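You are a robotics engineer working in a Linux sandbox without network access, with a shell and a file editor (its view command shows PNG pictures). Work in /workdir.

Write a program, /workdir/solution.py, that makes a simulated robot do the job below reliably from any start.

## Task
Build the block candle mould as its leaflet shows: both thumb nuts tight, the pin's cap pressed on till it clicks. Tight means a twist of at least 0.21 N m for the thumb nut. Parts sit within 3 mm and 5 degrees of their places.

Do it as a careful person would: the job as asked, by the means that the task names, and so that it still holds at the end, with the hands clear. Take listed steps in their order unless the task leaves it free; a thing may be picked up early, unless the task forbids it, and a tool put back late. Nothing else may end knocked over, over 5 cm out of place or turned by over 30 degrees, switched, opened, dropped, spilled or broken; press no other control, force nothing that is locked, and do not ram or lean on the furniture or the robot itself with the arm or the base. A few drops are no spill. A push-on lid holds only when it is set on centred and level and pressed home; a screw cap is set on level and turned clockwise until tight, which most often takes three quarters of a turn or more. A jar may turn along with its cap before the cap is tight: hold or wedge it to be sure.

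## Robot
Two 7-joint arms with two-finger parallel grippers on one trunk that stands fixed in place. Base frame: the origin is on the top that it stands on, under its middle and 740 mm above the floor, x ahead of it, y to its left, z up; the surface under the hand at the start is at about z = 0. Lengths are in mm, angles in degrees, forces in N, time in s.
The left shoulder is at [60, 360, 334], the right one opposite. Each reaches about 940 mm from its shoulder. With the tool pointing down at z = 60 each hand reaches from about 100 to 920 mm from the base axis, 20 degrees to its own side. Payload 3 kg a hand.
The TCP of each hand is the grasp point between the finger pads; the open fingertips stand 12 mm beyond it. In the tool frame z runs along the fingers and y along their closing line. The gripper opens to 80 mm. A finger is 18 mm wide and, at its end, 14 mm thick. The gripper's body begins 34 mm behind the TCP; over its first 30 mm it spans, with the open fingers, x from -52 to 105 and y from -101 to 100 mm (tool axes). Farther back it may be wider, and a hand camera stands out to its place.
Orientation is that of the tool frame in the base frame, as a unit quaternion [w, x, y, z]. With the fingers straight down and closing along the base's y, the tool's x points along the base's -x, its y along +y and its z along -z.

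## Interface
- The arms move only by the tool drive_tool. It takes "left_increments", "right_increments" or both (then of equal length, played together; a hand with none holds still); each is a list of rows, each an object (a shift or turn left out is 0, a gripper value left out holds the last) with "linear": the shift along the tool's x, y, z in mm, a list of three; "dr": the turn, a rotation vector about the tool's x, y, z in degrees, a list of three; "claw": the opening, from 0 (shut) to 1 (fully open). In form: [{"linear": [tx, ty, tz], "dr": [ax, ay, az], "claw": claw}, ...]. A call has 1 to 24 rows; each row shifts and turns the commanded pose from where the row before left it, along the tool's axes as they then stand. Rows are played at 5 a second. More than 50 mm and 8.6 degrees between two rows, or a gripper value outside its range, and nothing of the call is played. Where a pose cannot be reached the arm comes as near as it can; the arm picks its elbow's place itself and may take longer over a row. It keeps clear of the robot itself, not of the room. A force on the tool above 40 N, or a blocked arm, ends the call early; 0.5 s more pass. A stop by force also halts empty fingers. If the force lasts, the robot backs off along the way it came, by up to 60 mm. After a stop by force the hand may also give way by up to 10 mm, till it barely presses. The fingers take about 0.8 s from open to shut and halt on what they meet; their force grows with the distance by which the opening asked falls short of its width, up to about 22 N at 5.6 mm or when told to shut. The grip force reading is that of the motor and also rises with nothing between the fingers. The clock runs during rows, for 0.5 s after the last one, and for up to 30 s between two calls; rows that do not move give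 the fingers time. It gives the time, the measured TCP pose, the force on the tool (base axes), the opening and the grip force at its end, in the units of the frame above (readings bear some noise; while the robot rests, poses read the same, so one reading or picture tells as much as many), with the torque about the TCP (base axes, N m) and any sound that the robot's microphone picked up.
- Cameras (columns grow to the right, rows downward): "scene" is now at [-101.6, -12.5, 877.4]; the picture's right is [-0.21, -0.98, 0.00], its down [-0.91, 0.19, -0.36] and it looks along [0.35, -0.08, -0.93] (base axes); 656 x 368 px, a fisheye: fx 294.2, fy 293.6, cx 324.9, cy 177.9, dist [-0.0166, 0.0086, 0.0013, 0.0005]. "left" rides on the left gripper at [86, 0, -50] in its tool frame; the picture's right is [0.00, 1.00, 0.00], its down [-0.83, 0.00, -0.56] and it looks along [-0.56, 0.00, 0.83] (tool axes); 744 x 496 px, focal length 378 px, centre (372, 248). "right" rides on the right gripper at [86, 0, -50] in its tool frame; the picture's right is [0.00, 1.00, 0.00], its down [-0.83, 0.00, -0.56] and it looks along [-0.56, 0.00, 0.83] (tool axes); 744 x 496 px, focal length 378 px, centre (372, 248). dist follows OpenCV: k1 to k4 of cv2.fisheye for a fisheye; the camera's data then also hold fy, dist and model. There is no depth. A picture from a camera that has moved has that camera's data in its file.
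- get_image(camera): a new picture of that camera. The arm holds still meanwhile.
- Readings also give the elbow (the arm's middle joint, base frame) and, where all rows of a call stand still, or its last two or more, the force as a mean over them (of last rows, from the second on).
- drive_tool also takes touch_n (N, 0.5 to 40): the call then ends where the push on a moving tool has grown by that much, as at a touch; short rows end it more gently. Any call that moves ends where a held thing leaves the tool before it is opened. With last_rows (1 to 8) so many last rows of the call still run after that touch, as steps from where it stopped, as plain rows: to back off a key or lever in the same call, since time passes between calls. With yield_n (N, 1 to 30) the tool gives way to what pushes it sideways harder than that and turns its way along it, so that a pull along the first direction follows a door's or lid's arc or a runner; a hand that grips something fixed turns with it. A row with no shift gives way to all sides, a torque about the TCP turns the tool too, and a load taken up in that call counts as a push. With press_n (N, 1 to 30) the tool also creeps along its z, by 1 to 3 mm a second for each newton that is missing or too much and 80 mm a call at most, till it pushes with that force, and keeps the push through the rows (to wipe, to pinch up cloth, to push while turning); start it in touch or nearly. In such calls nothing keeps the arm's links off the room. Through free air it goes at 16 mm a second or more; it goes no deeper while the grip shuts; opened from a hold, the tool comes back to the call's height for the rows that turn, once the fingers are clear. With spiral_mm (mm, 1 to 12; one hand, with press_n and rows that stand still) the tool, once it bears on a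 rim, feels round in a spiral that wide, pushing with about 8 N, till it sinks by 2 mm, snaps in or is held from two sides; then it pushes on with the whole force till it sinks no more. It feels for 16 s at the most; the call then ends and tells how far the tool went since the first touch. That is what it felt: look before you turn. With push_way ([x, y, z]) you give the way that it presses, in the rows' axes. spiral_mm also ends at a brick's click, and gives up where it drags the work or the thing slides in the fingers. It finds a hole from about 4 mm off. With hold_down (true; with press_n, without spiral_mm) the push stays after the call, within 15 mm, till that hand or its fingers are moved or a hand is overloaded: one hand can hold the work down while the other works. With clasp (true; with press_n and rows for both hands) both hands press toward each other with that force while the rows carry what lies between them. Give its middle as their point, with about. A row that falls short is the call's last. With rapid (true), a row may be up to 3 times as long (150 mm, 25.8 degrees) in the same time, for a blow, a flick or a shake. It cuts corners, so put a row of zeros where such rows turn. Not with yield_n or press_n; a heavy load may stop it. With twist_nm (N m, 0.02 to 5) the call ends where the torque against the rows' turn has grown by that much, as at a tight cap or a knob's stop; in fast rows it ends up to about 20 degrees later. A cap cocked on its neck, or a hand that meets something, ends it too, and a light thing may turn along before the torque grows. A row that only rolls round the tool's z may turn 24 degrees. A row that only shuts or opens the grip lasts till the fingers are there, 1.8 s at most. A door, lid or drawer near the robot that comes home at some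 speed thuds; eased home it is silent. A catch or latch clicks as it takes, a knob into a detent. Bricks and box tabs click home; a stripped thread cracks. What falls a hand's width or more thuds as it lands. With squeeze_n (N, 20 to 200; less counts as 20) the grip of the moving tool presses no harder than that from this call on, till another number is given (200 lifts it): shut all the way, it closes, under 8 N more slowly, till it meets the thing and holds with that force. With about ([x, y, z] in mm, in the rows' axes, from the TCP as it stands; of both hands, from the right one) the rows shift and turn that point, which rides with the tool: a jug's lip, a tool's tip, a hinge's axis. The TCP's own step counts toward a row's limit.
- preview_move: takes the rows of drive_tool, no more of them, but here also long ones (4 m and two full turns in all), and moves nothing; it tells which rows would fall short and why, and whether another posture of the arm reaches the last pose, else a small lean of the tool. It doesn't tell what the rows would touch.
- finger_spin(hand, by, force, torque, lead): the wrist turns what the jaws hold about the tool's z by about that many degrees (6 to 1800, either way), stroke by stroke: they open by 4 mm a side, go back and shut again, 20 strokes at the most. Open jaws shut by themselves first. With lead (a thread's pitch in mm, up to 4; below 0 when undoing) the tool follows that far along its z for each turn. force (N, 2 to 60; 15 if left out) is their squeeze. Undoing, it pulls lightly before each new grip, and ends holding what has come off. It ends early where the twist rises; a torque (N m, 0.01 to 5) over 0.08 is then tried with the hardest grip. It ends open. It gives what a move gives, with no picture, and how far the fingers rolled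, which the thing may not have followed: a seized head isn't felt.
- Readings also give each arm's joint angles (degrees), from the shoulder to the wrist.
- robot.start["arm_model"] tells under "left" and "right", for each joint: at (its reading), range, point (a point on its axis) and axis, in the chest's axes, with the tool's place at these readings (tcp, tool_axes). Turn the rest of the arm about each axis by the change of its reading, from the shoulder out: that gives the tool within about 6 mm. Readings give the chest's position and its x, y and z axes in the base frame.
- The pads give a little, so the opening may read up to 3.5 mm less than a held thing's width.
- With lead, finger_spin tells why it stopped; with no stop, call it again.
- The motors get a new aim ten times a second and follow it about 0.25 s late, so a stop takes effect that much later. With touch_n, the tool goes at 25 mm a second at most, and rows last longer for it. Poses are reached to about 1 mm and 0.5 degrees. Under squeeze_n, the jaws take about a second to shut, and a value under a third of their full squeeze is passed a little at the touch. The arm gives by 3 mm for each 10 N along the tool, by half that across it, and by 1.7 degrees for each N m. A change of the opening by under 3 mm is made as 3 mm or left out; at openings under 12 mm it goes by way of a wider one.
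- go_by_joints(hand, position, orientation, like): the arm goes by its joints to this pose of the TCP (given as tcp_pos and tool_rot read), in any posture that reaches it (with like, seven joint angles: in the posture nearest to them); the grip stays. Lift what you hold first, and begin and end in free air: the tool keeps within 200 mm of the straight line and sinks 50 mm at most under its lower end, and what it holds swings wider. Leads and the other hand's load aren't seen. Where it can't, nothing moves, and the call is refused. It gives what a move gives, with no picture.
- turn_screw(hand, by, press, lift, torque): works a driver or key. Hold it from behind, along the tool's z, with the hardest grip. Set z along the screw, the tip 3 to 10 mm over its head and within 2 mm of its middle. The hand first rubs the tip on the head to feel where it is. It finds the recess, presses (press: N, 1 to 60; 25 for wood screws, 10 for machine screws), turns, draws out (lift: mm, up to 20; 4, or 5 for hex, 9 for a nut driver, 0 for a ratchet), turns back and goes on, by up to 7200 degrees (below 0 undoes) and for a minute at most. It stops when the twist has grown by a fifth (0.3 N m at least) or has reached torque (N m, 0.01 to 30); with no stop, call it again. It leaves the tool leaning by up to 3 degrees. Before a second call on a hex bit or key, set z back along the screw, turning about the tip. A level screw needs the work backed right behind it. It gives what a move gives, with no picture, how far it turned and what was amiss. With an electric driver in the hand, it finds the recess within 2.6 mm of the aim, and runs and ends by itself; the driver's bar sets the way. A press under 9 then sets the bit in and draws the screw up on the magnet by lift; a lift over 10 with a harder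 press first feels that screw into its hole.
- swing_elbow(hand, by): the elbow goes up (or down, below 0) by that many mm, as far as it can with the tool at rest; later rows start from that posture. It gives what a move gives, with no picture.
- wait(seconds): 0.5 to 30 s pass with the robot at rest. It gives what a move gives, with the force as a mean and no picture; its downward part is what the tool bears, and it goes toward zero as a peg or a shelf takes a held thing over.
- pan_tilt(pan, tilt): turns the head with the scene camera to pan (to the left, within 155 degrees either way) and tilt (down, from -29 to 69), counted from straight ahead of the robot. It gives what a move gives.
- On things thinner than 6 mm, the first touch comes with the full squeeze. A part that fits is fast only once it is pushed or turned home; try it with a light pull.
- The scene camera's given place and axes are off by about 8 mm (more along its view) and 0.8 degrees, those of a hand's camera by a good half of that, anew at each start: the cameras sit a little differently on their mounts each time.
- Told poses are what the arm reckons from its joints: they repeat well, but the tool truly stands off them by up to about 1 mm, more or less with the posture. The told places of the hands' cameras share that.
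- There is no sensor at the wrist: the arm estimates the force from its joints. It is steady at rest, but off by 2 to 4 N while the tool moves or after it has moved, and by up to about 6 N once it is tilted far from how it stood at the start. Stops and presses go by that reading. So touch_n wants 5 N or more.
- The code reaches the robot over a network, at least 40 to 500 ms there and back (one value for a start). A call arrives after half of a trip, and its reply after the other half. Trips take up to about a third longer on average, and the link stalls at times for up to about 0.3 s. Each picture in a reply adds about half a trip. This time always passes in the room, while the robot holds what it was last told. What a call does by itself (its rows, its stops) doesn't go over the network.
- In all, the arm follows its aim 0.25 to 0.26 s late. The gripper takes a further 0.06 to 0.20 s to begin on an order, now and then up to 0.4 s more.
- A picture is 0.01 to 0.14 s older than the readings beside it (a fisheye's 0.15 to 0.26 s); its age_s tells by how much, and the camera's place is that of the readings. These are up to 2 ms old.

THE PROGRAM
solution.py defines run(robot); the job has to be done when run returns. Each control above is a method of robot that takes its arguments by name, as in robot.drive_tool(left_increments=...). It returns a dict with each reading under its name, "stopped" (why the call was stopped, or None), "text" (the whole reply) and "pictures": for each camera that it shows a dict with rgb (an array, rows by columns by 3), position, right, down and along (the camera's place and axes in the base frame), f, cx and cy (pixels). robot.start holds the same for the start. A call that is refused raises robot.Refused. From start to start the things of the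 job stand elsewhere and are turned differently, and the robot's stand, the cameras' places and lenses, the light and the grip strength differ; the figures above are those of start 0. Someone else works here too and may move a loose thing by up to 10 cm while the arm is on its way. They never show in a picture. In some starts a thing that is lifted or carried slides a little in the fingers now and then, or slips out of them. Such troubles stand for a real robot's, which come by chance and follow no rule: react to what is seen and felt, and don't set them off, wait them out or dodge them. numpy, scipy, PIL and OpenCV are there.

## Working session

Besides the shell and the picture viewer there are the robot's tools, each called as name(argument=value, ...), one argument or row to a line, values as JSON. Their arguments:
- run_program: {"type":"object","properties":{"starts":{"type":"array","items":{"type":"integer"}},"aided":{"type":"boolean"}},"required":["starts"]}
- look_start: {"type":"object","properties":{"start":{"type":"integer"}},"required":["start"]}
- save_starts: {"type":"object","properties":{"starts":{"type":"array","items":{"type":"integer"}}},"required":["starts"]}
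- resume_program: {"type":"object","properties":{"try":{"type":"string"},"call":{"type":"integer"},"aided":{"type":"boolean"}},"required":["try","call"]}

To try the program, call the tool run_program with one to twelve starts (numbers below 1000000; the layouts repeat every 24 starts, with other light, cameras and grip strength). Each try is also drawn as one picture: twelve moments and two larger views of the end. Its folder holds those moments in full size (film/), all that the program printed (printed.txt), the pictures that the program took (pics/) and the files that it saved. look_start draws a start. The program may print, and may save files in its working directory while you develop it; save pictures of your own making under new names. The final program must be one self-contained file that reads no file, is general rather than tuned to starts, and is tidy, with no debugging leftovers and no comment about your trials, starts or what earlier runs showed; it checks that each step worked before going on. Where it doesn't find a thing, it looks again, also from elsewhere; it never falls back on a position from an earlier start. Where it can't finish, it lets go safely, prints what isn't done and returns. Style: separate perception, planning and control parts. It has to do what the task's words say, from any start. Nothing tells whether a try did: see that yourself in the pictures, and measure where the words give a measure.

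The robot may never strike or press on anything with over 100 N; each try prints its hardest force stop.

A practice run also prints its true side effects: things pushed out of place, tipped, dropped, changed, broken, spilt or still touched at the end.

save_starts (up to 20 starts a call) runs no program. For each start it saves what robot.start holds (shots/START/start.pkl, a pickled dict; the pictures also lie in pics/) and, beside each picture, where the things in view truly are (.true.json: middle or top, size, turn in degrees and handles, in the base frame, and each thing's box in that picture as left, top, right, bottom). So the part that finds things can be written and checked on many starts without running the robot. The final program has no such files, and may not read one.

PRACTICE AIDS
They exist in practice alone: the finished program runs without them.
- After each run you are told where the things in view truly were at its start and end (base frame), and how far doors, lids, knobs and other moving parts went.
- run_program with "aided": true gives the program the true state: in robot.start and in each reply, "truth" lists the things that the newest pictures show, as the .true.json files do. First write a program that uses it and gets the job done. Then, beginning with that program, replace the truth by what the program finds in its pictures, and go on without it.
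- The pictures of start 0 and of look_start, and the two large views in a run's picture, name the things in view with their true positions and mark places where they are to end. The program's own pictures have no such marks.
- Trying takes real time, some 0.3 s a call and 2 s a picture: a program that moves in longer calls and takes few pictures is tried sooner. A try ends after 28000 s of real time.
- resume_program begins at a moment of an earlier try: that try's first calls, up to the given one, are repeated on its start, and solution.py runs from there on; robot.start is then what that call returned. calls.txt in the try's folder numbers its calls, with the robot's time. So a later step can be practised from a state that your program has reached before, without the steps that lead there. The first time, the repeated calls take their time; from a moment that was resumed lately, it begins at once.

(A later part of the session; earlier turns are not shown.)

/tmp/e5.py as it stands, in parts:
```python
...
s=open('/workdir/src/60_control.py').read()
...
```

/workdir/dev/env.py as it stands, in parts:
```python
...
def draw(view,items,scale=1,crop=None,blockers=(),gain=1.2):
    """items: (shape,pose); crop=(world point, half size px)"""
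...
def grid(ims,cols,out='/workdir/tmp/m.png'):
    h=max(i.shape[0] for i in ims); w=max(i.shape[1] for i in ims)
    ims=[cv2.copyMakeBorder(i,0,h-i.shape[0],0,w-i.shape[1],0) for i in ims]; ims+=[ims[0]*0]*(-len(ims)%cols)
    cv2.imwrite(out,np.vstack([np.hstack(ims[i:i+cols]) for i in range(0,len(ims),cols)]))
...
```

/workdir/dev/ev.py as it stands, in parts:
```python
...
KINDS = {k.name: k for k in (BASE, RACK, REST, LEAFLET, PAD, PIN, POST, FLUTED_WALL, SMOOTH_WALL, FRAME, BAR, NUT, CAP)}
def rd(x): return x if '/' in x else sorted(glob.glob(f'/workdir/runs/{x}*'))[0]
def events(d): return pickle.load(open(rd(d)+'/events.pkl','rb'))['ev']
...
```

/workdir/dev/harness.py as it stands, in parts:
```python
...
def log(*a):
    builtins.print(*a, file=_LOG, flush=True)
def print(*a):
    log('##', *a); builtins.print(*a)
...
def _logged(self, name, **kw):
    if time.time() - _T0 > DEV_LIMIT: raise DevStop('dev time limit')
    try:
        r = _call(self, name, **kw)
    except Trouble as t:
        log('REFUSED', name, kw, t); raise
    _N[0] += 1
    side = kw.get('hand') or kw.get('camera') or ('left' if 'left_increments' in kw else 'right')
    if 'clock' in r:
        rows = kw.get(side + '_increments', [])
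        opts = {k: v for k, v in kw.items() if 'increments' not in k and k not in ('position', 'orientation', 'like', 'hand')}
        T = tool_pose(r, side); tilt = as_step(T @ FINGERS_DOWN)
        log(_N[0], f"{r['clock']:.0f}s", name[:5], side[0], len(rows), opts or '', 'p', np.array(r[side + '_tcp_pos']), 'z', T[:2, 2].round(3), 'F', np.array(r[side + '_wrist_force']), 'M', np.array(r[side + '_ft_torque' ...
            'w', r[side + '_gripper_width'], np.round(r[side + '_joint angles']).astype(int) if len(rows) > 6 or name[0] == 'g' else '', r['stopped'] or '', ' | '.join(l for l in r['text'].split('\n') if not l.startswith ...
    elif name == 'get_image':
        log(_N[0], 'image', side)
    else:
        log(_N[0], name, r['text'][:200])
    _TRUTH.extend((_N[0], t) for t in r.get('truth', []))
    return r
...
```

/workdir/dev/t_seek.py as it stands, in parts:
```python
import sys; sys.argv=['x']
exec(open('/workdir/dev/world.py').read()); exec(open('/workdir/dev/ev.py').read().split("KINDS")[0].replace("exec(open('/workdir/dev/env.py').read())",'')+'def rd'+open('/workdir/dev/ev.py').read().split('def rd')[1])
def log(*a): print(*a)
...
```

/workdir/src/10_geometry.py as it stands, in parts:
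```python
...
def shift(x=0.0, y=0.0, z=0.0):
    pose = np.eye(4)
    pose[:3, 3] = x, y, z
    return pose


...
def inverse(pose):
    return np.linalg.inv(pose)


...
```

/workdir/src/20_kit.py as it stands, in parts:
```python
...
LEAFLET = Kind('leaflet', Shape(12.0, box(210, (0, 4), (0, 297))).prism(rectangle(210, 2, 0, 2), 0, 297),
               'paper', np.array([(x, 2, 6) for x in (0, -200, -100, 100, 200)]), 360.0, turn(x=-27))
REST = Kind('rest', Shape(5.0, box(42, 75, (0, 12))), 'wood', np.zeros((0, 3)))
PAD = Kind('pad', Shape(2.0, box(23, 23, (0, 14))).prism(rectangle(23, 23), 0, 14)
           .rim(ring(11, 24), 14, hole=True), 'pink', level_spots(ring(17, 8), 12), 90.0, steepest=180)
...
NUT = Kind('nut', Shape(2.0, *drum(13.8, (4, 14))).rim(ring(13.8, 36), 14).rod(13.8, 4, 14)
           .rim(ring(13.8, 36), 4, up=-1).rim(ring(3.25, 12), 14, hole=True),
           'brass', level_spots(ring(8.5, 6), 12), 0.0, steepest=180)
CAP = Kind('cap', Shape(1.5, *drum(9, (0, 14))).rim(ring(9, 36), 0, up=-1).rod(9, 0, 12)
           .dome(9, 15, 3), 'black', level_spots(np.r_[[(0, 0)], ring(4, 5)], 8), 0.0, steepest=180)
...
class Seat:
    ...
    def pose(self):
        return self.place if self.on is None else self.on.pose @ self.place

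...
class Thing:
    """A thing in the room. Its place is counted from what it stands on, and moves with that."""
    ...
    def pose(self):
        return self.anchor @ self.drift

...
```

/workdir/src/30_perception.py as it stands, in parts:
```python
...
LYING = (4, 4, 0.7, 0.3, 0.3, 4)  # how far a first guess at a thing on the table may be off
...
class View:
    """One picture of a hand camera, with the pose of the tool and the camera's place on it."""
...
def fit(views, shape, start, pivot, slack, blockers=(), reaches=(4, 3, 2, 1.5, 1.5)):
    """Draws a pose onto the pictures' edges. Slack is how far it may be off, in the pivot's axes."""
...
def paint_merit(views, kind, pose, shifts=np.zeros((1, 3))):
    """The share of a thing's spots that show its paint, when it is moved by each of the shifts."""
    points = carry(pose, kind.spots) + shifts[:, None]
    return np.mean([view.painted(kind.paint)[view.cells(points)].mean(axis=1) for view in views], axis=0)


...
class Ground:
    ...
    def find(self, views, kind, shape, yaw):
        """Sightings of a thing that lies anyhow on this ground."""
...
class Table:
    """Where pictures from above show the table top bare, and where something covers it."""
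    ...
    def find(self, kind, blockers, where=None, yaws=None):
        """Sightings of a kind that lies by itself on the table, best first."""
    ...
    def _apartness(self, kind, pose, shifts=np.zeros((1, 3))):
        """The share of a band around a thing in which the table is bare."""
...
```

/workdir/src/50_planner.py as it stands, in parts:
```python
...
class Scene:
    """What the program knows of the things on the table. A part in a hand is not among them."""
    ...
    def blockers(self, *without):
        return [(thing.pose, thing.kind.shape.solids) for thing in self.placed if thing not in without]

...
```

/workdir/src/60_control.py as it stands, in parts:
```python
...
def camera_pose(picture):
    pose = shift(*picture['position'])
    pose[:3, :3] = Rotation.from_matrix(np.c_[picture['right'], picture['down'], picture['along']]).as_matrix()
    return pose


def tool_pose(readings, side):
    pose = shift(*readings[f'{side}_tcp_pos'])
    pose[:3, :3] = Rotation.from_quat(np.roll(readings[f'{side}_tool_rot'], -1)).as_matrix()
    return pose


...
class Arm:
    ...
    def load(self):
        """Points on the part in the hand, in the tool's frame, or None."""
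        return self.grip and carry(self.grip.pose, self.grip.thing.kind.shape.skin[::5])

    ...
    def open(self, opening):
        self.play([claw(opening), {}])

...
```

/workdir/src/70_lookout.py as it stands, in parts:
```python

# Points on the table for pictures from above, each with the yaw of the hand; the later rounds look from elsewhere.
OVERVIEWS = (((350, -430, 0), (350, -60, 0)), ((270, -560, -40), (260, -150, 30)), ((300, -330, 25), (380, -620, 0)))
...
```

```bash
cd /workdir && bash dev/sum.sh 038 | cut -c1-1500; for s in 48 56 57 60 69; do echo $s; grep "stroke {'tw\|gauge" runs/038_start$s/log.txt | awk '{ if ($1=="gauge") printf " g%s", $2; else printf " %s", ($4=="None"?".":"T") }'; echo; done
```

```text
== 038_start48
A:r28 MOVED base[1.4 0.3 0.2 0.0 0.1 -1.6] pad:r(7)>None pad:r30(3) pin:l(2) SLID[-2.8 0.1 0.7 -0.0 1.1 -0.0] pin:l(2) post:r(2) post:r12(3) post:l(3) post:l(2) flut:ld17(4) flut:ld17(3) smoo:r12d17(2) MOVED smooth wall[-0.1 1.1 -2.4 0.0 0.1 0.2] smoo:ld17(4) fram:r(2) bar:l(2) nut:r12(2) A:l0 nut:r25(6) A:l0 cap:l(2) MOVED cap[-0.2 0.4 2.3 -0.6 -0.6 -0.0] sits[-0.8 -0.5 2.3 -0.6 -0.6 -0.0] A:l0 {The mould is built.} {cpu 328.956710983}
== 038_start50
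pad:r30(4) pad:r29d1(0) pin:r(0) post:r(1) post:r(0) post:r(1) SLID[-1.7 -0.0 0.7 0.0 0.9 -0.0] post:r(1) flut:rd17(1) flut:rd17(1) SLID[-0.3 -0.3 3.4 -0.0 -0.1 0.1] smoo:rd17(1) MOVED smooth wall[-0.1 1.8 -2.8 0.1 0.1 -0.1] smoo:rd17(1) MOVED smooth wall[1.1 -0.5 -4.2 -0.1 -0.8 0.2] MOVED smooth wall[-0.9 -1.5 -2.1 -1.1 0.5 0.2] SLID[-1.1 -0.3 1.2 -0.0 2.1 -0.0] smoo:rd17(1) fram:r(1) bar:l(2) SLID[-0.4 0.2 1.5 0.0 1.5 0.2] nut:r12(2) {Trouble: the base is not seen where it should be.} <SEEK base [385.1 -111.9 -0.4 0.1 -0. 91.3] 0.63 None [0.21, 0.36, 0.63, 0.63]> {The base is 1 mm from its last place, tilted by 0 degrees.} nut:r12(1) A:r0 nut:l(2) {Trouble: the left hand was stopped: stopped in row 5 (left hand): the held thing left the tool; the command} {The nut is no longer in the fingers.} <SEEK nut [172.6 -91.3 12.9 -179.8 0. -0.2] 0.96 None [0.34, 0.35, 0.96, 0.96]> {The nut is 31 mm from its last place, tilted by 180 degrees.} {Trouble: neither arm has a way to take the nut to its place.} {Trouble: neither arm has a way to take the nut to its place.} {Trouble: neither arm has a way to take the nut to its place.} {Giving up: one step has failed too often.} {Not done: the nut is not in its place, the cap is not in its place.} {cpu 975.2534322949999}
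== 038_start56
pad:r30(4) pin:r(1) post:r(1) post:r(1) post:r(1) post:r(1) post:l(2) flut:rd17(1) flut:rd17(3) smoo:rd17(1) MOVED smooth wall[0.5 -2.5 -3.8 -1.6 -0.5 -0.1] SLID[-1.3 -0.1 1.3 -0.5 1.8 0.0] smoo:rd17(1) smoo:r12d17(3) MOVED smooth wall[-0.2 1.8 -2.2 0.9 -0.1 -0.1] SLID[-1.6 0.1 1.1 0.4 1.1 -0.2] smoo:r12d17(2) fram:r(1) bar:l(4) nut:r12(2) A:l0 nut:l(3) REF nut:l(4) REF nut:l(4) REF nut:l12(4) A:r0 cap:r(1) {The mould is built.} {cpu 255.908195318}
== 038_start57
pad:r30(5) pin:r(0) {Trouble: the right arm was stopped: stopped (right hand): the held thing left the tool; the commanded pose } {The pin is no longer in the fingers.} <SEEK pin [325.9 27.3 8.7 92.6 -7.4 -7.1] 0.62 None [0.51, 0.54, 0.55, 0.62]> {The pin is 50 mm from its last place, tilted by 93 degrees.} pin:r69(1) SLID[-0.9 0.1 0.9 -0.0 2.4 -0.0] pin:r67(0) SLID[1.3 -0.0 -0.5 0.1 2.3 0.2] SLID[-3.3 -0.0 1.7 -0.0 0.7 -0.1] dn-1.7 post:r(0) p6.0 SPIRAL[0.8 1.6 -12.9 0.6 0.3 0.0] {Trouble: the post is held up at the mouth of its place.} SLID[0.5 -0.2 6.7 1.2 1.2 0.1] SLID[-1.6 0.2 7.4 -0.6 -5.9 0.1] post:r5(0) post:r(0) post:r(0) post:r(1) flut:rd17(1) flut:rd17(1) SLID[0.3 0.1 4.9 -0.1 -0.6 -0.1] smoo:rd17(1) MOVED smooth wall[1.1 0.3 -2.0 -0.2 -0.7 -0.3] smoo:rd17(1) MOVED smooth wall[-0.1 -1.4 -2.3 -0.9 0.1 -0.3] smoo:rd17(1) fram:r(0) SLID[-0.6 -0.1 0.8 0.4 -4.4 0.5] dn11.7 {Trouble: the frame stopped 12 mm above its place.} SLID[0.4 -0.2 0.4 -0.3 -4.8 -0.1] fram:r9(0) bar:r12(2) nut:r(1) A:r0 nut:l25(6) A:r0 cap:r12(4) {The mould is built.} {cpu 547.3347070780001}
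== 038_start60
pad:l18(17)>None pad:r30(3) SLID[-0.7 -0.0 -0.1 0.1 1.6 0.1] SLID[1.2 -0.1 0.4 -0.1 -4.9 -0.1] p4.1 SPIRAL[0.1 -0.1 0.2 0.8 0.5 0.0] pin:r(1) post:r(1) post:r(1) {Trouble: there is no free way for the right arm.} post:r(1) {Trouble: the right hand was stopped: stopped in row 4 (right hand): the held thing left the tool; the comma} {The post is no longer in the fingers.} <SEEK post [313.1 -82.3 4.3 -0.2 -0.1 -89.9] 0.68 rack [0.68, 0.68, 0.68, 0.69]> {The post is 1 mm from its last place, tilted by 0 degrees.} post:r(1) SLID[-3.5 0.1 6.6 -0.1 3.7 0.2] SLID[2.3 -0.0 4.5 -0.0 -3.0 0.1] post:l(2) post:l(3) p3.2 SPIRAL[-1.5 -0.0 1.2 -0.3 -0.7 0.1] flut:rd17(2) flut:rd17(2) MOVED post[-2.2 0.6 -4.6 0.0 0.6 0.1] SLID[-0.6 0.0 -1.7 0.1 0.8 0.0] smoo:rd17(2) SLID[-1.0 -0.1 3.4 -0.2 0.2 -0.0] smoo:ld17(3) MOVED smooth wall[0.1 1.3 -2.1 0.2 -0.0 0.2] SLID[-0.4 -0.0 7.1 -0.1 0.3 0.0] fram:r(1) dn11.3 {Trouble: the frame stopped 11 mm above its place.} fram:r(0) SLID[-0.3 0.1 1.4 0.3 -4.0 0.0] dn7.8 {Trouble: the frame stopped 8 mm above its place.} SLID[0.2 0.2 -0.1 1.1 -3.7 -0.0] fram:r8(1) SLID[0.4 -0.1 0.8 -0.3 -2.5 0.1] bar:r12(2) nut:r25(3) A:r0 nut:l(2) A:r12 cap:r12(2) {The mould is built.} {cpu 498.294974769}
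== 038_start63
A:r28 {Trouble: neither arm has a way to take the pad to its place.} <SEEK cap [327.3 -23.2 13.4 177. 0. 6.9] 0.4 None [0.37, 0.38, 0.39, 0.4]> <SEEK cap [513.7 29. 25.8 40.3 41.4 83.7] 0.74 None [0.48, 0.48, 0.53, 0.74]> {The cap is 279 mm from its last place, tilted by 52 degrees.} {Trouble: neither arm has a way to take the pad to its place.} {Trouble: neither arm has a way to take the pad to its place.} {Giving up: one step has failed too often.} {Not done: the pad is not in its place, the pin is not in its place, the post is not in its place, the post } {cpu 339.37991694199997}
== 038_start66
nut:l12(14)>None REF nut:l12(14)>None REF nut:l12(15)>None REF nut:l12(16)>None REF nut:l12(16)>None REF nut:l12(17)>None REF nut:l12(17)>None REF nut:l12(18)>None REF nut:l12(19)>None {Trouble: there is no free way for the left arm.} nut:l12(19)>None REF nut:l12(20)>None {Trouble: there is no free way for the left arm.} nut:l12(21)>None {Trouble: there is no free way for the left arm.} nut:l12(23)>None {Trouble: there is no free way for the left arm.} nut:l12(24)>None {Trouble: there is no free way for the left arm.} nut:l12(25)>None REF nut:l12(26)>None REF pad:r30(3) pin:r(1) post:r12(3) post:r(1) post:r(1) post:l(2) flut:rd17(1) flut:r1d22(2) flut:r12d17(3) smoo:rd17(2) MOVED smooth wall[0.8 -2.9 -4.5 -1.4 -0.8 0.2] SLID[-1.1 0.1 0.6 0.2 1.5 -0.1] smoo:rd17(2) smoo:rd17(3) fram:r(1) bar:r(2) nut:l12(6) REF nut:l12(6) REF nut:l12(7) REF nut:l12(8) REF nut:l12(8) REF nut:l12(9) REF nut:r38(9) dn1.7 A:l0 {Trouble: neither arm has a way to take the nut to its place.} {Trouble: neither arm has a way to take the nut to its place.} {Trouble: neither arm has a way to take the nut to its place.} {Giving up: one step has failed too often.} {Not done: the nut is not in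 its place, the cap is not in its place.} {cpu 2088.346529708}
== 038_start69
pad:r46(14)>None pad:r30(4) pin:r12(2) post:r25(4) post:r(1) post:r(1) post:l(2) SLID[-1.8 0.8 0.8 -0.1 0.0 0.3] flut:r12d17(2) SLID[-1.8 -0.1 4.0 -0.1 0.5 -0.0] flut:r25d22(4) SLID[-3.0 -0.1 6.4 -0.2 -0.3 0.1] smoo:r25d17(4) smoo:ld17(4) fram:r(1) {Trouble: the right hand was stopped: stopped in row 5 (right hand): the held thing left the tool; the comma} {The frame is no longer in the fingers.} <SEEK frame [432.2 -643.3 12.3 -0.2 -0.5 90.1] 0.88 None [0.23, 0.46, 0.48, 0.88]> {The frame is 37 mm from its last place, tilted by 0 degrees.} fram:r(1) {Trouble: the right hand was stopped: stopped in row 6 (right hand): the held thing left the tool; the comma} {The frame is no longer in the fingers.} <SEEK frame [432.3 -645.6 12.2 0.7 -0.4 -89.7] 0.89 None [0.2, 0.3, 0.49, 0.89]> {The frame is 59 mm from its last place, tilted by 0 degrees.} fram:r(1) SLID[-0.5 -0.1 0.5 -0.1 -1.7 -0.3] bar:r(2) nut:r38(4) A:l0 nut:r(1) SLID[1.1 -0.1 2.7 -0.0 0.9 -0.0] A:r0 cap:r12(3) {The mould is built.} {cpu 902.597462258}
48
 g6.55 . T T T g0.4 g6.39 . . T T T g0.32
56
 g5.81 . . . . . T T T g-0.7 g6.61 T T T g1.07
57
 g6.12 . . . T T T g0.44 g6.21 . . . T T T g0.23
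60
 g6.36 . . T T T g-0.25 g6.48 . T T T g0.85
69
 g5.86 . . . . . T T T g0.86 g6.23 . . . T T T g0.32
```

```bash
cd /workdir && grep -v "track" runs/038_start63/log.txt | cut -c1-250 | tail -62
```

```text
36 image right
37 83s drive r 21  p [ 355.  -417.2   98.9] z [-0.35  0.31] F [-0.4 -1.6  1.8] M [-0.04 -0.02  0.06] w 58.0 [ -13    1   -3  157   16   48 -168]  
38 image right
39 86s drive r 5  p [ 354.7 -417.9   59.3] z [-0.36  0.31] F [-2.3 -1.2  0.6] M [ 0.01 -0.22 -0.1 ] w 58.0   
40 image right
41 90s drive r 9 {'touch_n': 9} p [ 354.2 -418.4   29.4] z [-0.36  0.31] F [-1.7 -0.6  0.8] M [-0.07 -0.18  0.12] w 58.0 [ -16   16    1  154   20   38 -173]  
42 91s drive r 2  p [ 354.4 -418.1   29.3] z [-0.35  0.31] F [-1.9 -0.9  0.7] M [ 0.37 -0.48  0.08] w 53.1   
  gripped 53.1 [ 42. -14.   0.]
43 95s drive r 23  p [ 367.9 -423.3   29.1] z [-0.37  0.32] F [-1.6 -2.  -0.5] M [-0.4   0.27 -0.09] w 53.1 [ -16   17    0  151   18   40 -172] stopped in row 15 (right hand): the force on the tool passed its limit at 40 N (the readings are from aft
44 96s drive r 2  p [ 367.9 -423.3   29.1] z [-0.37  0.32] F [-0.8 -1.3 -1.2] M [ 0.01 -0.02 -0.1 ] w 56.1   stops so far: 1, the hardest at 40 N
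45 98s drive r 7  p [ 367.9 -423.2   59.3] z [-0.37  0.32] F [-2.  -0.5 -0.3] M [-0.09 -0.15 -0.08] w 59.1 [ -16   11    0  152   17   44 -170]  stops so far: 1, the hardest at 40 N
46 99s drive r 5  p [ 353.6 -418.3   99.5] z [-0.35  0.31] F [-1.2 -0.5 -2.8] M [ 0.11 -0.06 -0.04] w 59.1   stops so far: 1, the hardest at 40 N
47 image right
48 103s drive r 13  p [ 355.4 -417.1  329.8] z [-0.36  0.3 ] F [-0.3 -0.5  0.3] M [-0.07 -0.03 -0.14] w 59.1 [ -15  -27   -2  144   10   89 -159]  stops so far: 1, the hardest at 40 N
49 image right
## Trouble: neither arm has a way to take the pad to its place.
50 137s go_by r 0  p [ 391.4 -431.5  509.5] z [-0.56  0.  ] F [-0.5  1.9  0.2] M [-0.29 -0.11 -0.01] w 59.1 [ -6 -16  -2 108  -6 122  -9]  stops so far: 1, the hardest at 40 N
51 138s drive r 1  p [ 391.5 -431.5  509.4] z [-0.56  0.  ] F [-0.5  1.9  0.3] M [-0.29 -0.11 -0.01] w 59.1   stops so far: 1, the hardest at 40 N
52 image right
53 140s go_by r 0  p [391.2 -60.4 509.8] z [-0.56 -0.  ] F [-0.8  0.   0.9] M [ 0.11 -0.18  0.03] w 59.1 [ 11  -2  21  94  20 116  36]  stops so far: 1, the hardest at 40 N
54 141s drive r 1  p [391.3 -60.9 509.9] z [-0.56 -0.  ] F [-0.8 -0.1  0.9] M [ 0.1  -0.18  0.01] w 59.1   stops so far: 1, the hardest at 40 N
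55 image right
56 145s go_by r 0  p [253.3  59.5 309.2] z [-0.23 -0.51] F [-1.3 -1.4  2. ] M [ 0.16 -0.17  0.29] w 59.1 [ 52   8  13 110  -1  96   1]  stops so far: 1, the hardest at 40 N
57 146s drive r 1  p [253.6  59.3 309.4] z [-0.24 -0.51] F [-1.4 -1.5  1.8] M [ 0.16 -0.16  0.3 ] w 59.1   stops so far: 1, the hardest at 40 N
58 image right
59 149s go_by r 0  p [290.3 -32.6 302.4] z [ 0.15 -0.14] F [ 1.1 -0.6  0.2] M [-0.04  0.18  0.25] w 59.1 [ 57 -22   2 146 -13  59 -70]  stops so far: 1, the hardest at 40 N
60 150s drive r 1  p [290.3 -32.6 302.3] z [ 0.15 -0.15] F [ 1.1 -0.5  0.2] M [-0.06  0.17  0.25] w 59.1   stops so far: 1, the hardest at 40 N
61 image right
62 154s go_by r 0  p [157.7  26.8 303.1] z [-0.21  0.02] F [ 0.  -0.5 -0.8] M [ 0.03 -0.03  0.08] w 59.1 [ 67 -22   4 146  15  60  68]  stops so far: 1, the hardest at 40 N
63 155s drive r 1  p [157.8  26.7 303. ] z [-0.2   0.02] F [ 0.1 -0.6 -0.8] M [ 0.05 -0.03  0.07] w 59.1   stops so far: 1, the hardest at 40 N
64 image right
65 158s go_by r 0  p [194.9 -68.3 296.2] z [-0.06 -0.12] F [0.4 0.5 0.6] M [-0.13  0.07  0.08] w 59.1 [ 69 -34  -4 155  -2  67   2]  stops so far: 1, the hardest at 40 N
66 159s drive r 1  p [194.8 -68.2 296.1] z [-0.06 -0.12] F [0.3 0.6 0.5] M [-0.13  0.06  0.08] w 59.1   stops so far: 1, the hardest at 40 N
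67 image right
  SEEK cap [327.3 -23.2  13.4 177.    0.    6.9] 0.4 None [0.37, 0.38, 0.39, 0.4]
68 176s go_by r 0  p [319.8  16.9 343.1] z [-0.17 -0.31] F [-2.5 -1.5  0.5] M [-0.04 -0.32  0.07] w 59.1 [ 57  -3   0 118  -2  86   1]  stops so far: 1, the hardest at 40 N
69 178s go_by r 0  p [454.6  50.9 310. ] z [-0.39 -0.41] F [-0.7  2.3  1.2] M [-0.25 -0.08  0.24] w 59.1 [ 44  28   2  80  -1 106   0]  stops so far: 1, the hardest at 40 N
70 178s drive r 1  p [454.7  50.7 310.1] z [-0.39 -0.41] F [-0.9  2.2  1.1] M [-0.25 -0.1   0.25] w 59.1   stops so far: 1, the hardest at 40 N
71 image right
72 181s go_by r 0  p [460.  -47.9 302.3] z [ 0.09 -0.18] F [ 1.1 -0.7 -0.3] M [ 0.02  0.1  -0.02] w 59.1 [ 22  -4  19 127 -12  60 -69]  stops so far: 1, the hardest at 40 N
73 182s drive r 1  p [459.7 -47.8 302.7] z [ 0.09 -0.18] F [ 1.  -0.7 -0.3] M [ 0.04  0.07 -0.01] w 59.1   stops so far: 1, the hardest at 40 N
74 image right
75 186s go_by r 0  p [354.3  51.4 302.6] z [-0.19  0.08] F [ 0.9 -1.2  0.7] M [ 0.04 -0.06 -0.03] w 59.1 [ 63  -4 -12 127  12  60  69]  stops so far: 1, the hardest at 40 N
76 187s drive r 1  p [354.2  51.4 302.7] z [-0.19  0.08] F [ 0.7 -1.2  0.9] M [ 0.04 -0.08 -0.03] w 59.1   stops so far: 1, the hardest at 40 N
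77 image right
78 189s go_by r 0  p [357.5 -50.2 296.6] z [-0.09 -0.1 ] F [1.7 0.9 0.6] M [-0.19  0.21  0.14] w 59.1 [ 51 -14  -4 138  -1  64   1]  stops so far: 1, the hardest at 40 N
79 190s drive r 1  p [357.5 -50.  296.5] z [-0.09 -0.1 ] F [1.6 0.8 0.6] M [-0.18  0.19  0.13] w 59.1   stops so far: 1, the hardest at 40 N
80 image right
  SEEK cap [513.7  29.   25.8  40.3  41.4  83.7] 0.74 None [0.48, 0.48, 0.53, 0.74]
## The cap is 279 mm from its last place, tilted by 52 degrees.
## Trouble: neither arm has a way to take the pad to its place.
81 222s go_by r 0  p [ 391.  -431.3  509.3] z [-0.56  0.  ] F [-0.6  0.3  0. ] M [-0.02 -0.07 -0.09] w 59.1 [ -4 -16  -4 108  -6 122  -9]  stops so far: 1, the hardest at 40 N
82 223s drive r 1  p [ 391.3 -430.9  509.2] z [-0.56 -0.  ] F [-0.3  0.5  0.1] M [-0.05 -0.06 -0.08] w 59.1   stops so far: 1, the hardest at 40 N
83 image right
84 226s go_by r 0  p [392.  -61.4 509.6] z [-0.56  0.  ] F [-1.1  1.   0. ] M [-0.09 -0.1   0.  ] w 59.1 [ 12  -2  20  94  20 117  36]  stops so far: 1, the hardest at 40 N
85 228s drive r 1  p [391.5 -60.5 509.6] z [-0.56  0.  ] F [-0.7  0.7  0.6] M [-0.04 -0.09  0.05] w 59.1   stops so far: 1, the hardest at 40 N
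86 image right
## Trouble: neither arm has a way to take the pad to its place.
## Giving up: one step has failed too often.
87 261s go_by r 0  p [ 228.2 -669.3  500.7] z [-0.06  0.  ] F [-0.8  0.2  1. ] M [-0.1  -0.2   0.08] w 59.1 [-19 -42 -27 126 -20  95 -12]  stops so far: 1, the hardest at 40 N
## Not done: the pad is not in its place, the pin is not in its place, the post is not in its place, the post is not in its place, the post is not in its place, the post is not in its place, the fluted wall is not in its place, the fluted wall is not
cpu 339.37991694199997
```

View /workdir/runs/038_start63/film.png

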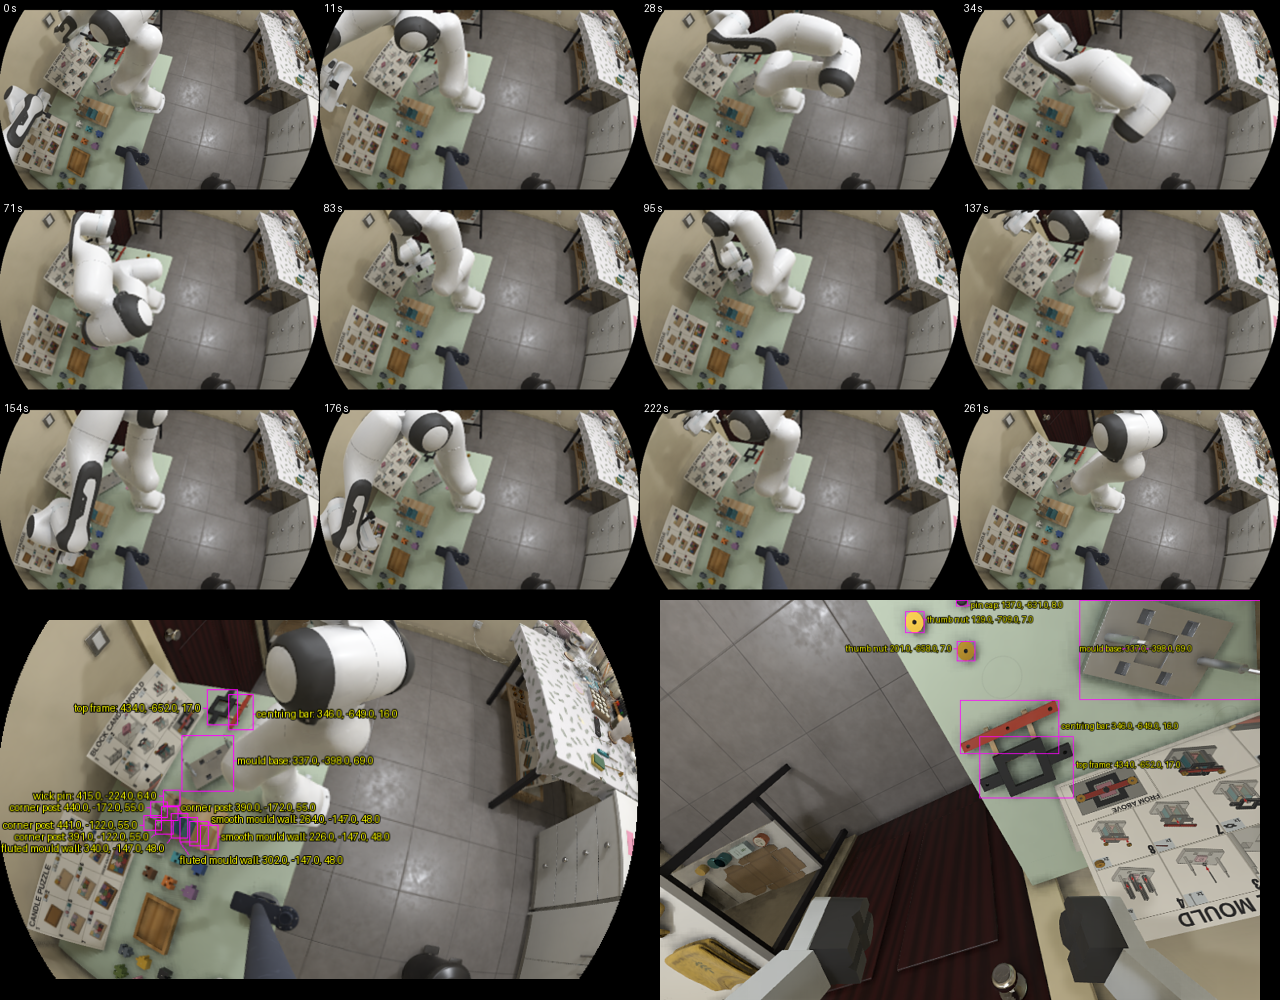

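```bash
cd /workdir && grep  "search\|calibr\|leaflet\|ACCESS\|  at " runs/038_start63/log.txt | cut -c1-200; grep -n "image" runs/038_start63/log.txt | head -14 | tr '\n' ' '; grep -B1 -A1 gripped runs/03[678]_start{44,28,48}/log.txt -h 2>/dev/null | grep -B1 -A1 "gripped.*\[" | cut -c1-200; python3 - <<'E'
import cv2,numpy as np,glob
fs=sorted(glob.glob('/workdir/runs/038_start63/v*.png'),key=lambda f:int(f.split('/v')[-1][:-4]))
ims=[cv2.imread(f)[::-1,::-1] for f in fs[:2]+[f for f in fs if f.endswith(('v38.png','v40.png'))]]
cv2.imwrite('/workdir/tmp/m.png',np.vstack([np.hstack(ims[:2]),np.hstack(ims[2:])]))
E
```

```text
calibrated right 7 0.2 [-2.59  2.48  7.4  -0.05  0.1   0.11]
  at [ 325.85 -393.33   -0.25    0.02    0.1    49.1 ]
search rack [ 336.3 -173.4   -1.     0.1    0.1  -90. ] 0.84
search frame [ 434.3 -652.1   11.4    0.1   -0.    88.1] 0.76
search bar [ 346.7 -649.4   11.9    0.1   -0.1   88.2] 0.87
search pad [ 166.1 -414.7   -0.6   -0.     0.1   -0.2] 0.98
search nut [ 201.9 -658.1   -0.    -0.     0.     0. ] 0.85
search nut [ 129.7 -709.3   -0.    -0.     0.    -0. ] 0.78
search cap [235.   21.1   0.    0.   -0.    0. ] 0.53
leaflet [ 520. -405.    0.] -94 0.83
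leaflet [508. 191.  -0.] -90 0.73
ACCESS right 28 0.1
6:6 image right 9:9 image right 12:12 image right 16:15 image right 21:19 image right 25:22 image right 29:25 image right 33:28 image right 37:31 image right 57:36 image right 61:38 image right 65:40 image right 75:47 image right 77:49 image right 42 66s drive r 2  p [ 315.2 -450.3   29.9] z [-0.12  0.63] F [-1.1  0.3 -0.1] M [ 0.06 -0.57 -0.18] w 53.1   
  gripped 53.1 [ 42.5  -11.39   0.  ]
43 72s drive r 23  p [ 351.  -458.3   29.4] z [-0.14  0.63] F [-21.5   3.6   4.3] M [-0.09 -0.01  0.64] w 53.1 [-31  19   0 150  39  48  11]  
--
61 101s drive r 2  p [ 351.3 -455.8   29.3] z [-0.16  0.62] F [-1.7  1.  -1.8] M [ 0.    0.15 -0.07] w 53.1   
  gripped 53.1 [35.  5.  0.]
62 105s drive r 18  p [ 380.7 -450.9   27.3] z [-0.18  0.62] F [-18.3  -4.   -0.4] M [-0.14  0.6   0.8 ] w 53.3 [-26  22   0 145  39  50  13]  
--
48 95s drive r 2  p [ 315.1 -451.    29.1] z [-0.13  0.63] F [-1.2  0.9  0.2] M [ 0.09 -0.6  -0.11] w 53.1   
  gripped 53.1 [ 35. -21.   0.]
49 100s drive r 21  p [ 341.4 -466.4   30.1] z [-0.15  0.64] F [-25.6  12.7  14.1] M [ 0.1  -0.17  0.48] w 53.1 [-32  19  -1 150  38  49  10]  
--
47 105s drive r 2  p [ 359.5 -418.3   29.7] z [-0.64  0.11] F [1.3 0.3 1. ] M [0.06 0.14 0.22] w 53.0   
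  gripped 53.0 [ 42. -14.   0.]
48 110s drive r 23  p [ 392.4 -429.5   30.2] z [-0.65  0.12] F [-22.7  11.3  14.3] M [-0.07  0.36  0.11] w 53.0 [ -7  26  -4 136   1  59  -2]  
--
49 101s drive r 2  p [148.7 -97.5  29.2] z [-0.05 -0.47] F [-2.2  1.6  1. ] M [-0.01  0.35  0.3 ] w 53.2   
  gripped 53.2 [42. 14.  0.]
50 106s drive r 23  p [186.5 -86.8  30.3] z [-0.06 -0.48] F [-23.3  -4.6  10.3] M [-0.37 -0.02 -0.47] w 53.2 [  72   16   -4  153  -10   39 -186]  
```

View /workdir/tmp/m.png

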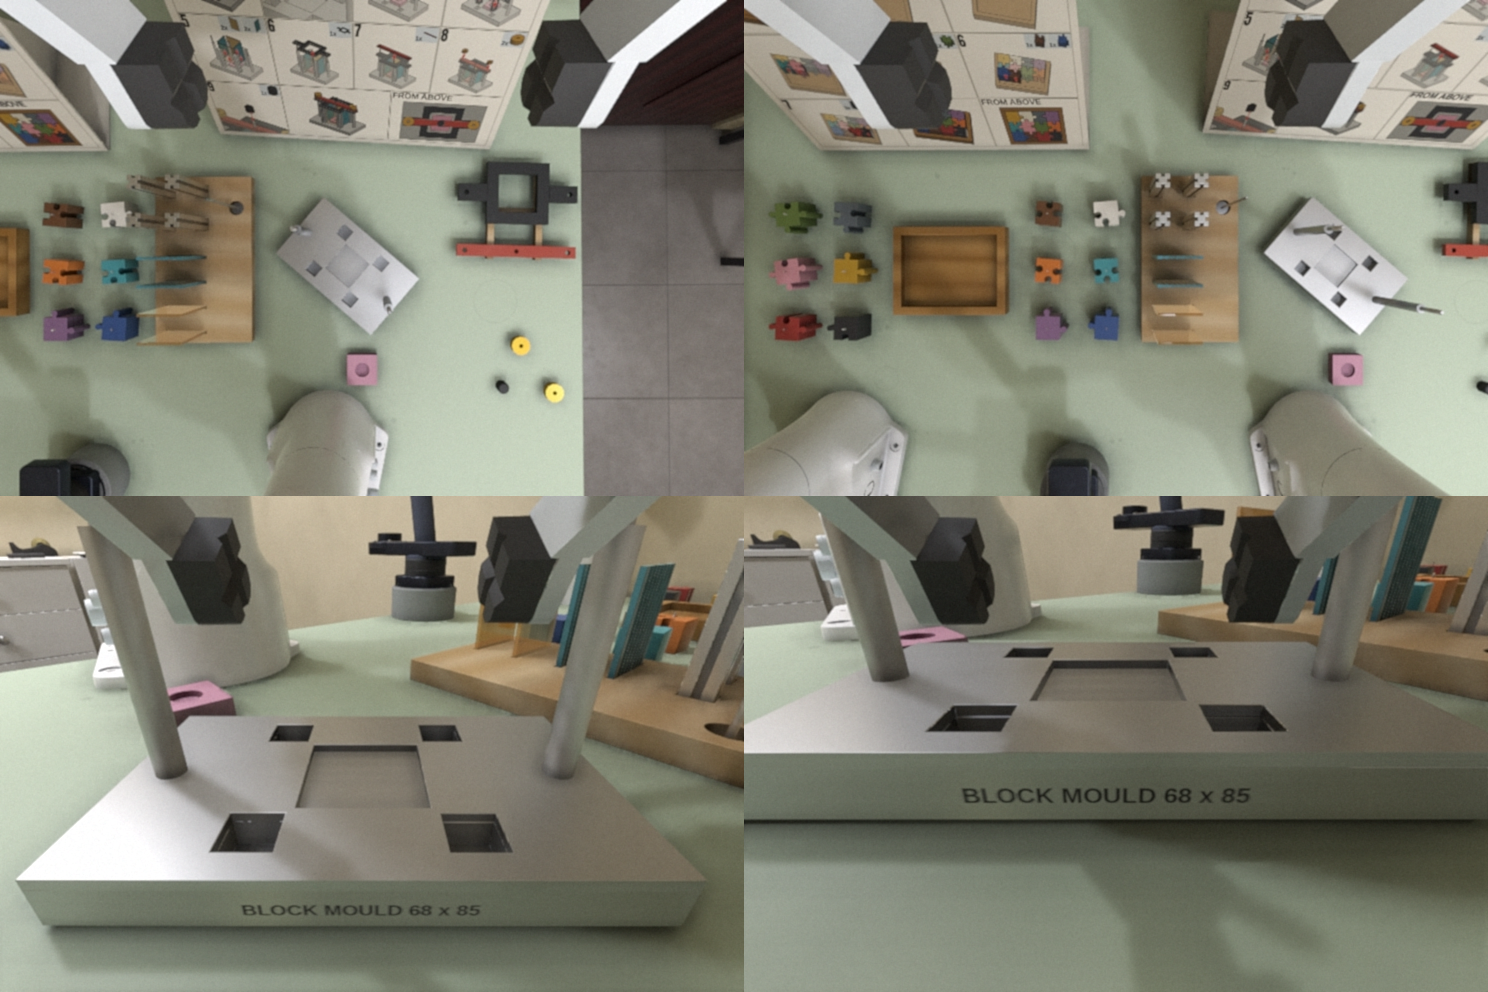

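```bash
cd /workdir && cat > dev/t_surv.py <<'E'
"""t_surv.py run_dirs : repeats the survey's searches on the first two pictures of a run"""
exec(open('/workdir/dev/ev.py').read())
import re
def overviews(d):
    cp=pickle.load(open(d+'/cp_survey.pkl','rb')); mount=cp['arms']['right'][0]; s0=cp['start']
    told=inverse(tool_pose(s0,'right'))@camera_pose(s0['pictures']['right']); V=[]
    L=open(d+'/log.txt').read().split('\n'); idx=[i for i,l in enumerate(L) if re.match(r'\d+ image',l)][:2]
    for f,i in zip(sorted(glob.glob(d+'/pics/*_right.png'))[-999:],idx):
        pass
    E=events(d); f=E[0]['views'][0][1]
    J=[json.load(open(x)) for x in sorted(glob.glob(d+'/pics/*_right.json')) if 'true' not in x]
    J=[j for j in J if abs(j['position'][2]-600)<25][:2]
    for j,i in zip(J,idx):
        n=int(L[i].split()[0]); j['rgb']=cv2.imread(f'{d}/v{n}.png')[:,:,::-1]
        V.append(View(j,camera_pose(j)@inverse(told),mount,80))
    return cp,V
if sys.argv[0].endswith('t_surv.py'):
  for d in sys.argv[1:]:
    cp,V=overviews(rd(d)); T=Table(V); S=Scene(); S.things=[Thing(KINDS[n],p) for n,p,_ in cp['things']]
    for t,(_,_,on) in zip(S.things,cp['things']): t.on=None if on is None else S.things[on]
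    for k in (PAD,NUT,CAP):
        F=T.find(k,S.blockers(*[t for t in S.things if t.kind in (PAD,NUT,CAP,REST,LEAFLET)]))
        print(d[-8:],k.name,[(*s.pose[:2,3].round().astype(int).tolist(),round(float(s.support),2),s.points) for s in F[:4]])
E
ls runs/038_start63/pics | head; OMP_NUM_THREADS=1 python3 dev/t_surv.py 038_start63; grep -h "search cap" runs/03[3-8]*/log.txt | awk '{print $NF}' | tr '\n' ' '
```

```text
000_left.json
000_left.png
000_right.json
000_right.png
000_scene.json
000_scene.png
007_right.json
007_right.png
011_right.json
011_right.png
_start63 pad [(166, -415, 0.98, 320), (166, -415, 0.98, 320), (165, -422, 0.52, 320), (533, 290, 0.33, 75)]
_start63 nut [(201, -658, 0.85, 72), (129, -709, 0.77, 73), (332, 337, 0.46, 73), (324, 325, 0.4, 73)]
_start63 cap [(136, -633, 0.54, 63), (234, 21, 0.51, 97), (130, -716, 0.38, 50), (310, -55, 0.37, 79)]
0.91 1.0 1.0 1.0 0.91 0.62 1.0 0.76 0.72 1.0 0.61 0.71 0.6 0.88 0.75 0.87 1.0 0.9 0.72 0.91 0.65 0.91 0.53 0.76 0.74 
```

```bash
cd /workdir && cat > tmp/q3.py <<'E'
exec(open('/workdir/dev/t_surv.py').read())
ims=[]
for d in ('038_start63','038_start48','038_start69'):
    cp,V=overviews(rd(d)); T=Table(V)
    F=T.find(CAP,[])
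    for s in F[:2]:
        r=fit(V,CAP.shape,s.pose,shift(*s.pose[:3,3]),LYING,[])
        print(d,s.pose[:3,3],round(s.support,2),'raw',round(r.support,2),r.points,'paint',paint_merit(V,CAP,s.pose),'apart',T._apartness(CAP,s.pose),[round(fit([v],CAP.shape,s.pose,shift(*s.pose[:3,3]),LYING,[]).support,2) for v in V])
        ims+=[draw(v,[(CAP.shape,s.pose)],8,(s.pose[:3,3],16)) for v in V]
grid(ims,4)
E
OMP_NUM_THREADS=1 python3 tmp/q3.py
```

```text
038_start63 [ 135.97 -632.5     0.13] 0.54 raw 0.6 63 paint [0.75] apart [1.] [np.float64(0.7), np.float64(1.0)]
038_start63 [234.25  21.46   0.14] 0.51 raw 0.52 97 paint [1.] apart [0.56] [np.float64(0.76), np.float64(0.54)]
038_start48 [430.81 -67.75  -0.1 ] 0.91 raw 0.9 90 paint [1.] apart [1.] [np.float64(0.86), np.float64(0.92)]
038_start48 [224.46 280.86   0.  ] 0.51 raw 0.68 50 paint [0.5] apart [0.56] [np.float64(0.0), np.float64(0.68)]
038_start69 [ 311.68 -481.59   -0.19] 0.82 raw 0.8 82 paint [1.] apart [1.] [np.float64(1.0), np.float64(1.0)]
038_start69 [256.7   56.87   0.01] 0.61 raw 0.6 97 paint [1.] apart [0.62] [np.float64(0.47), np.float64(0.85)]
```

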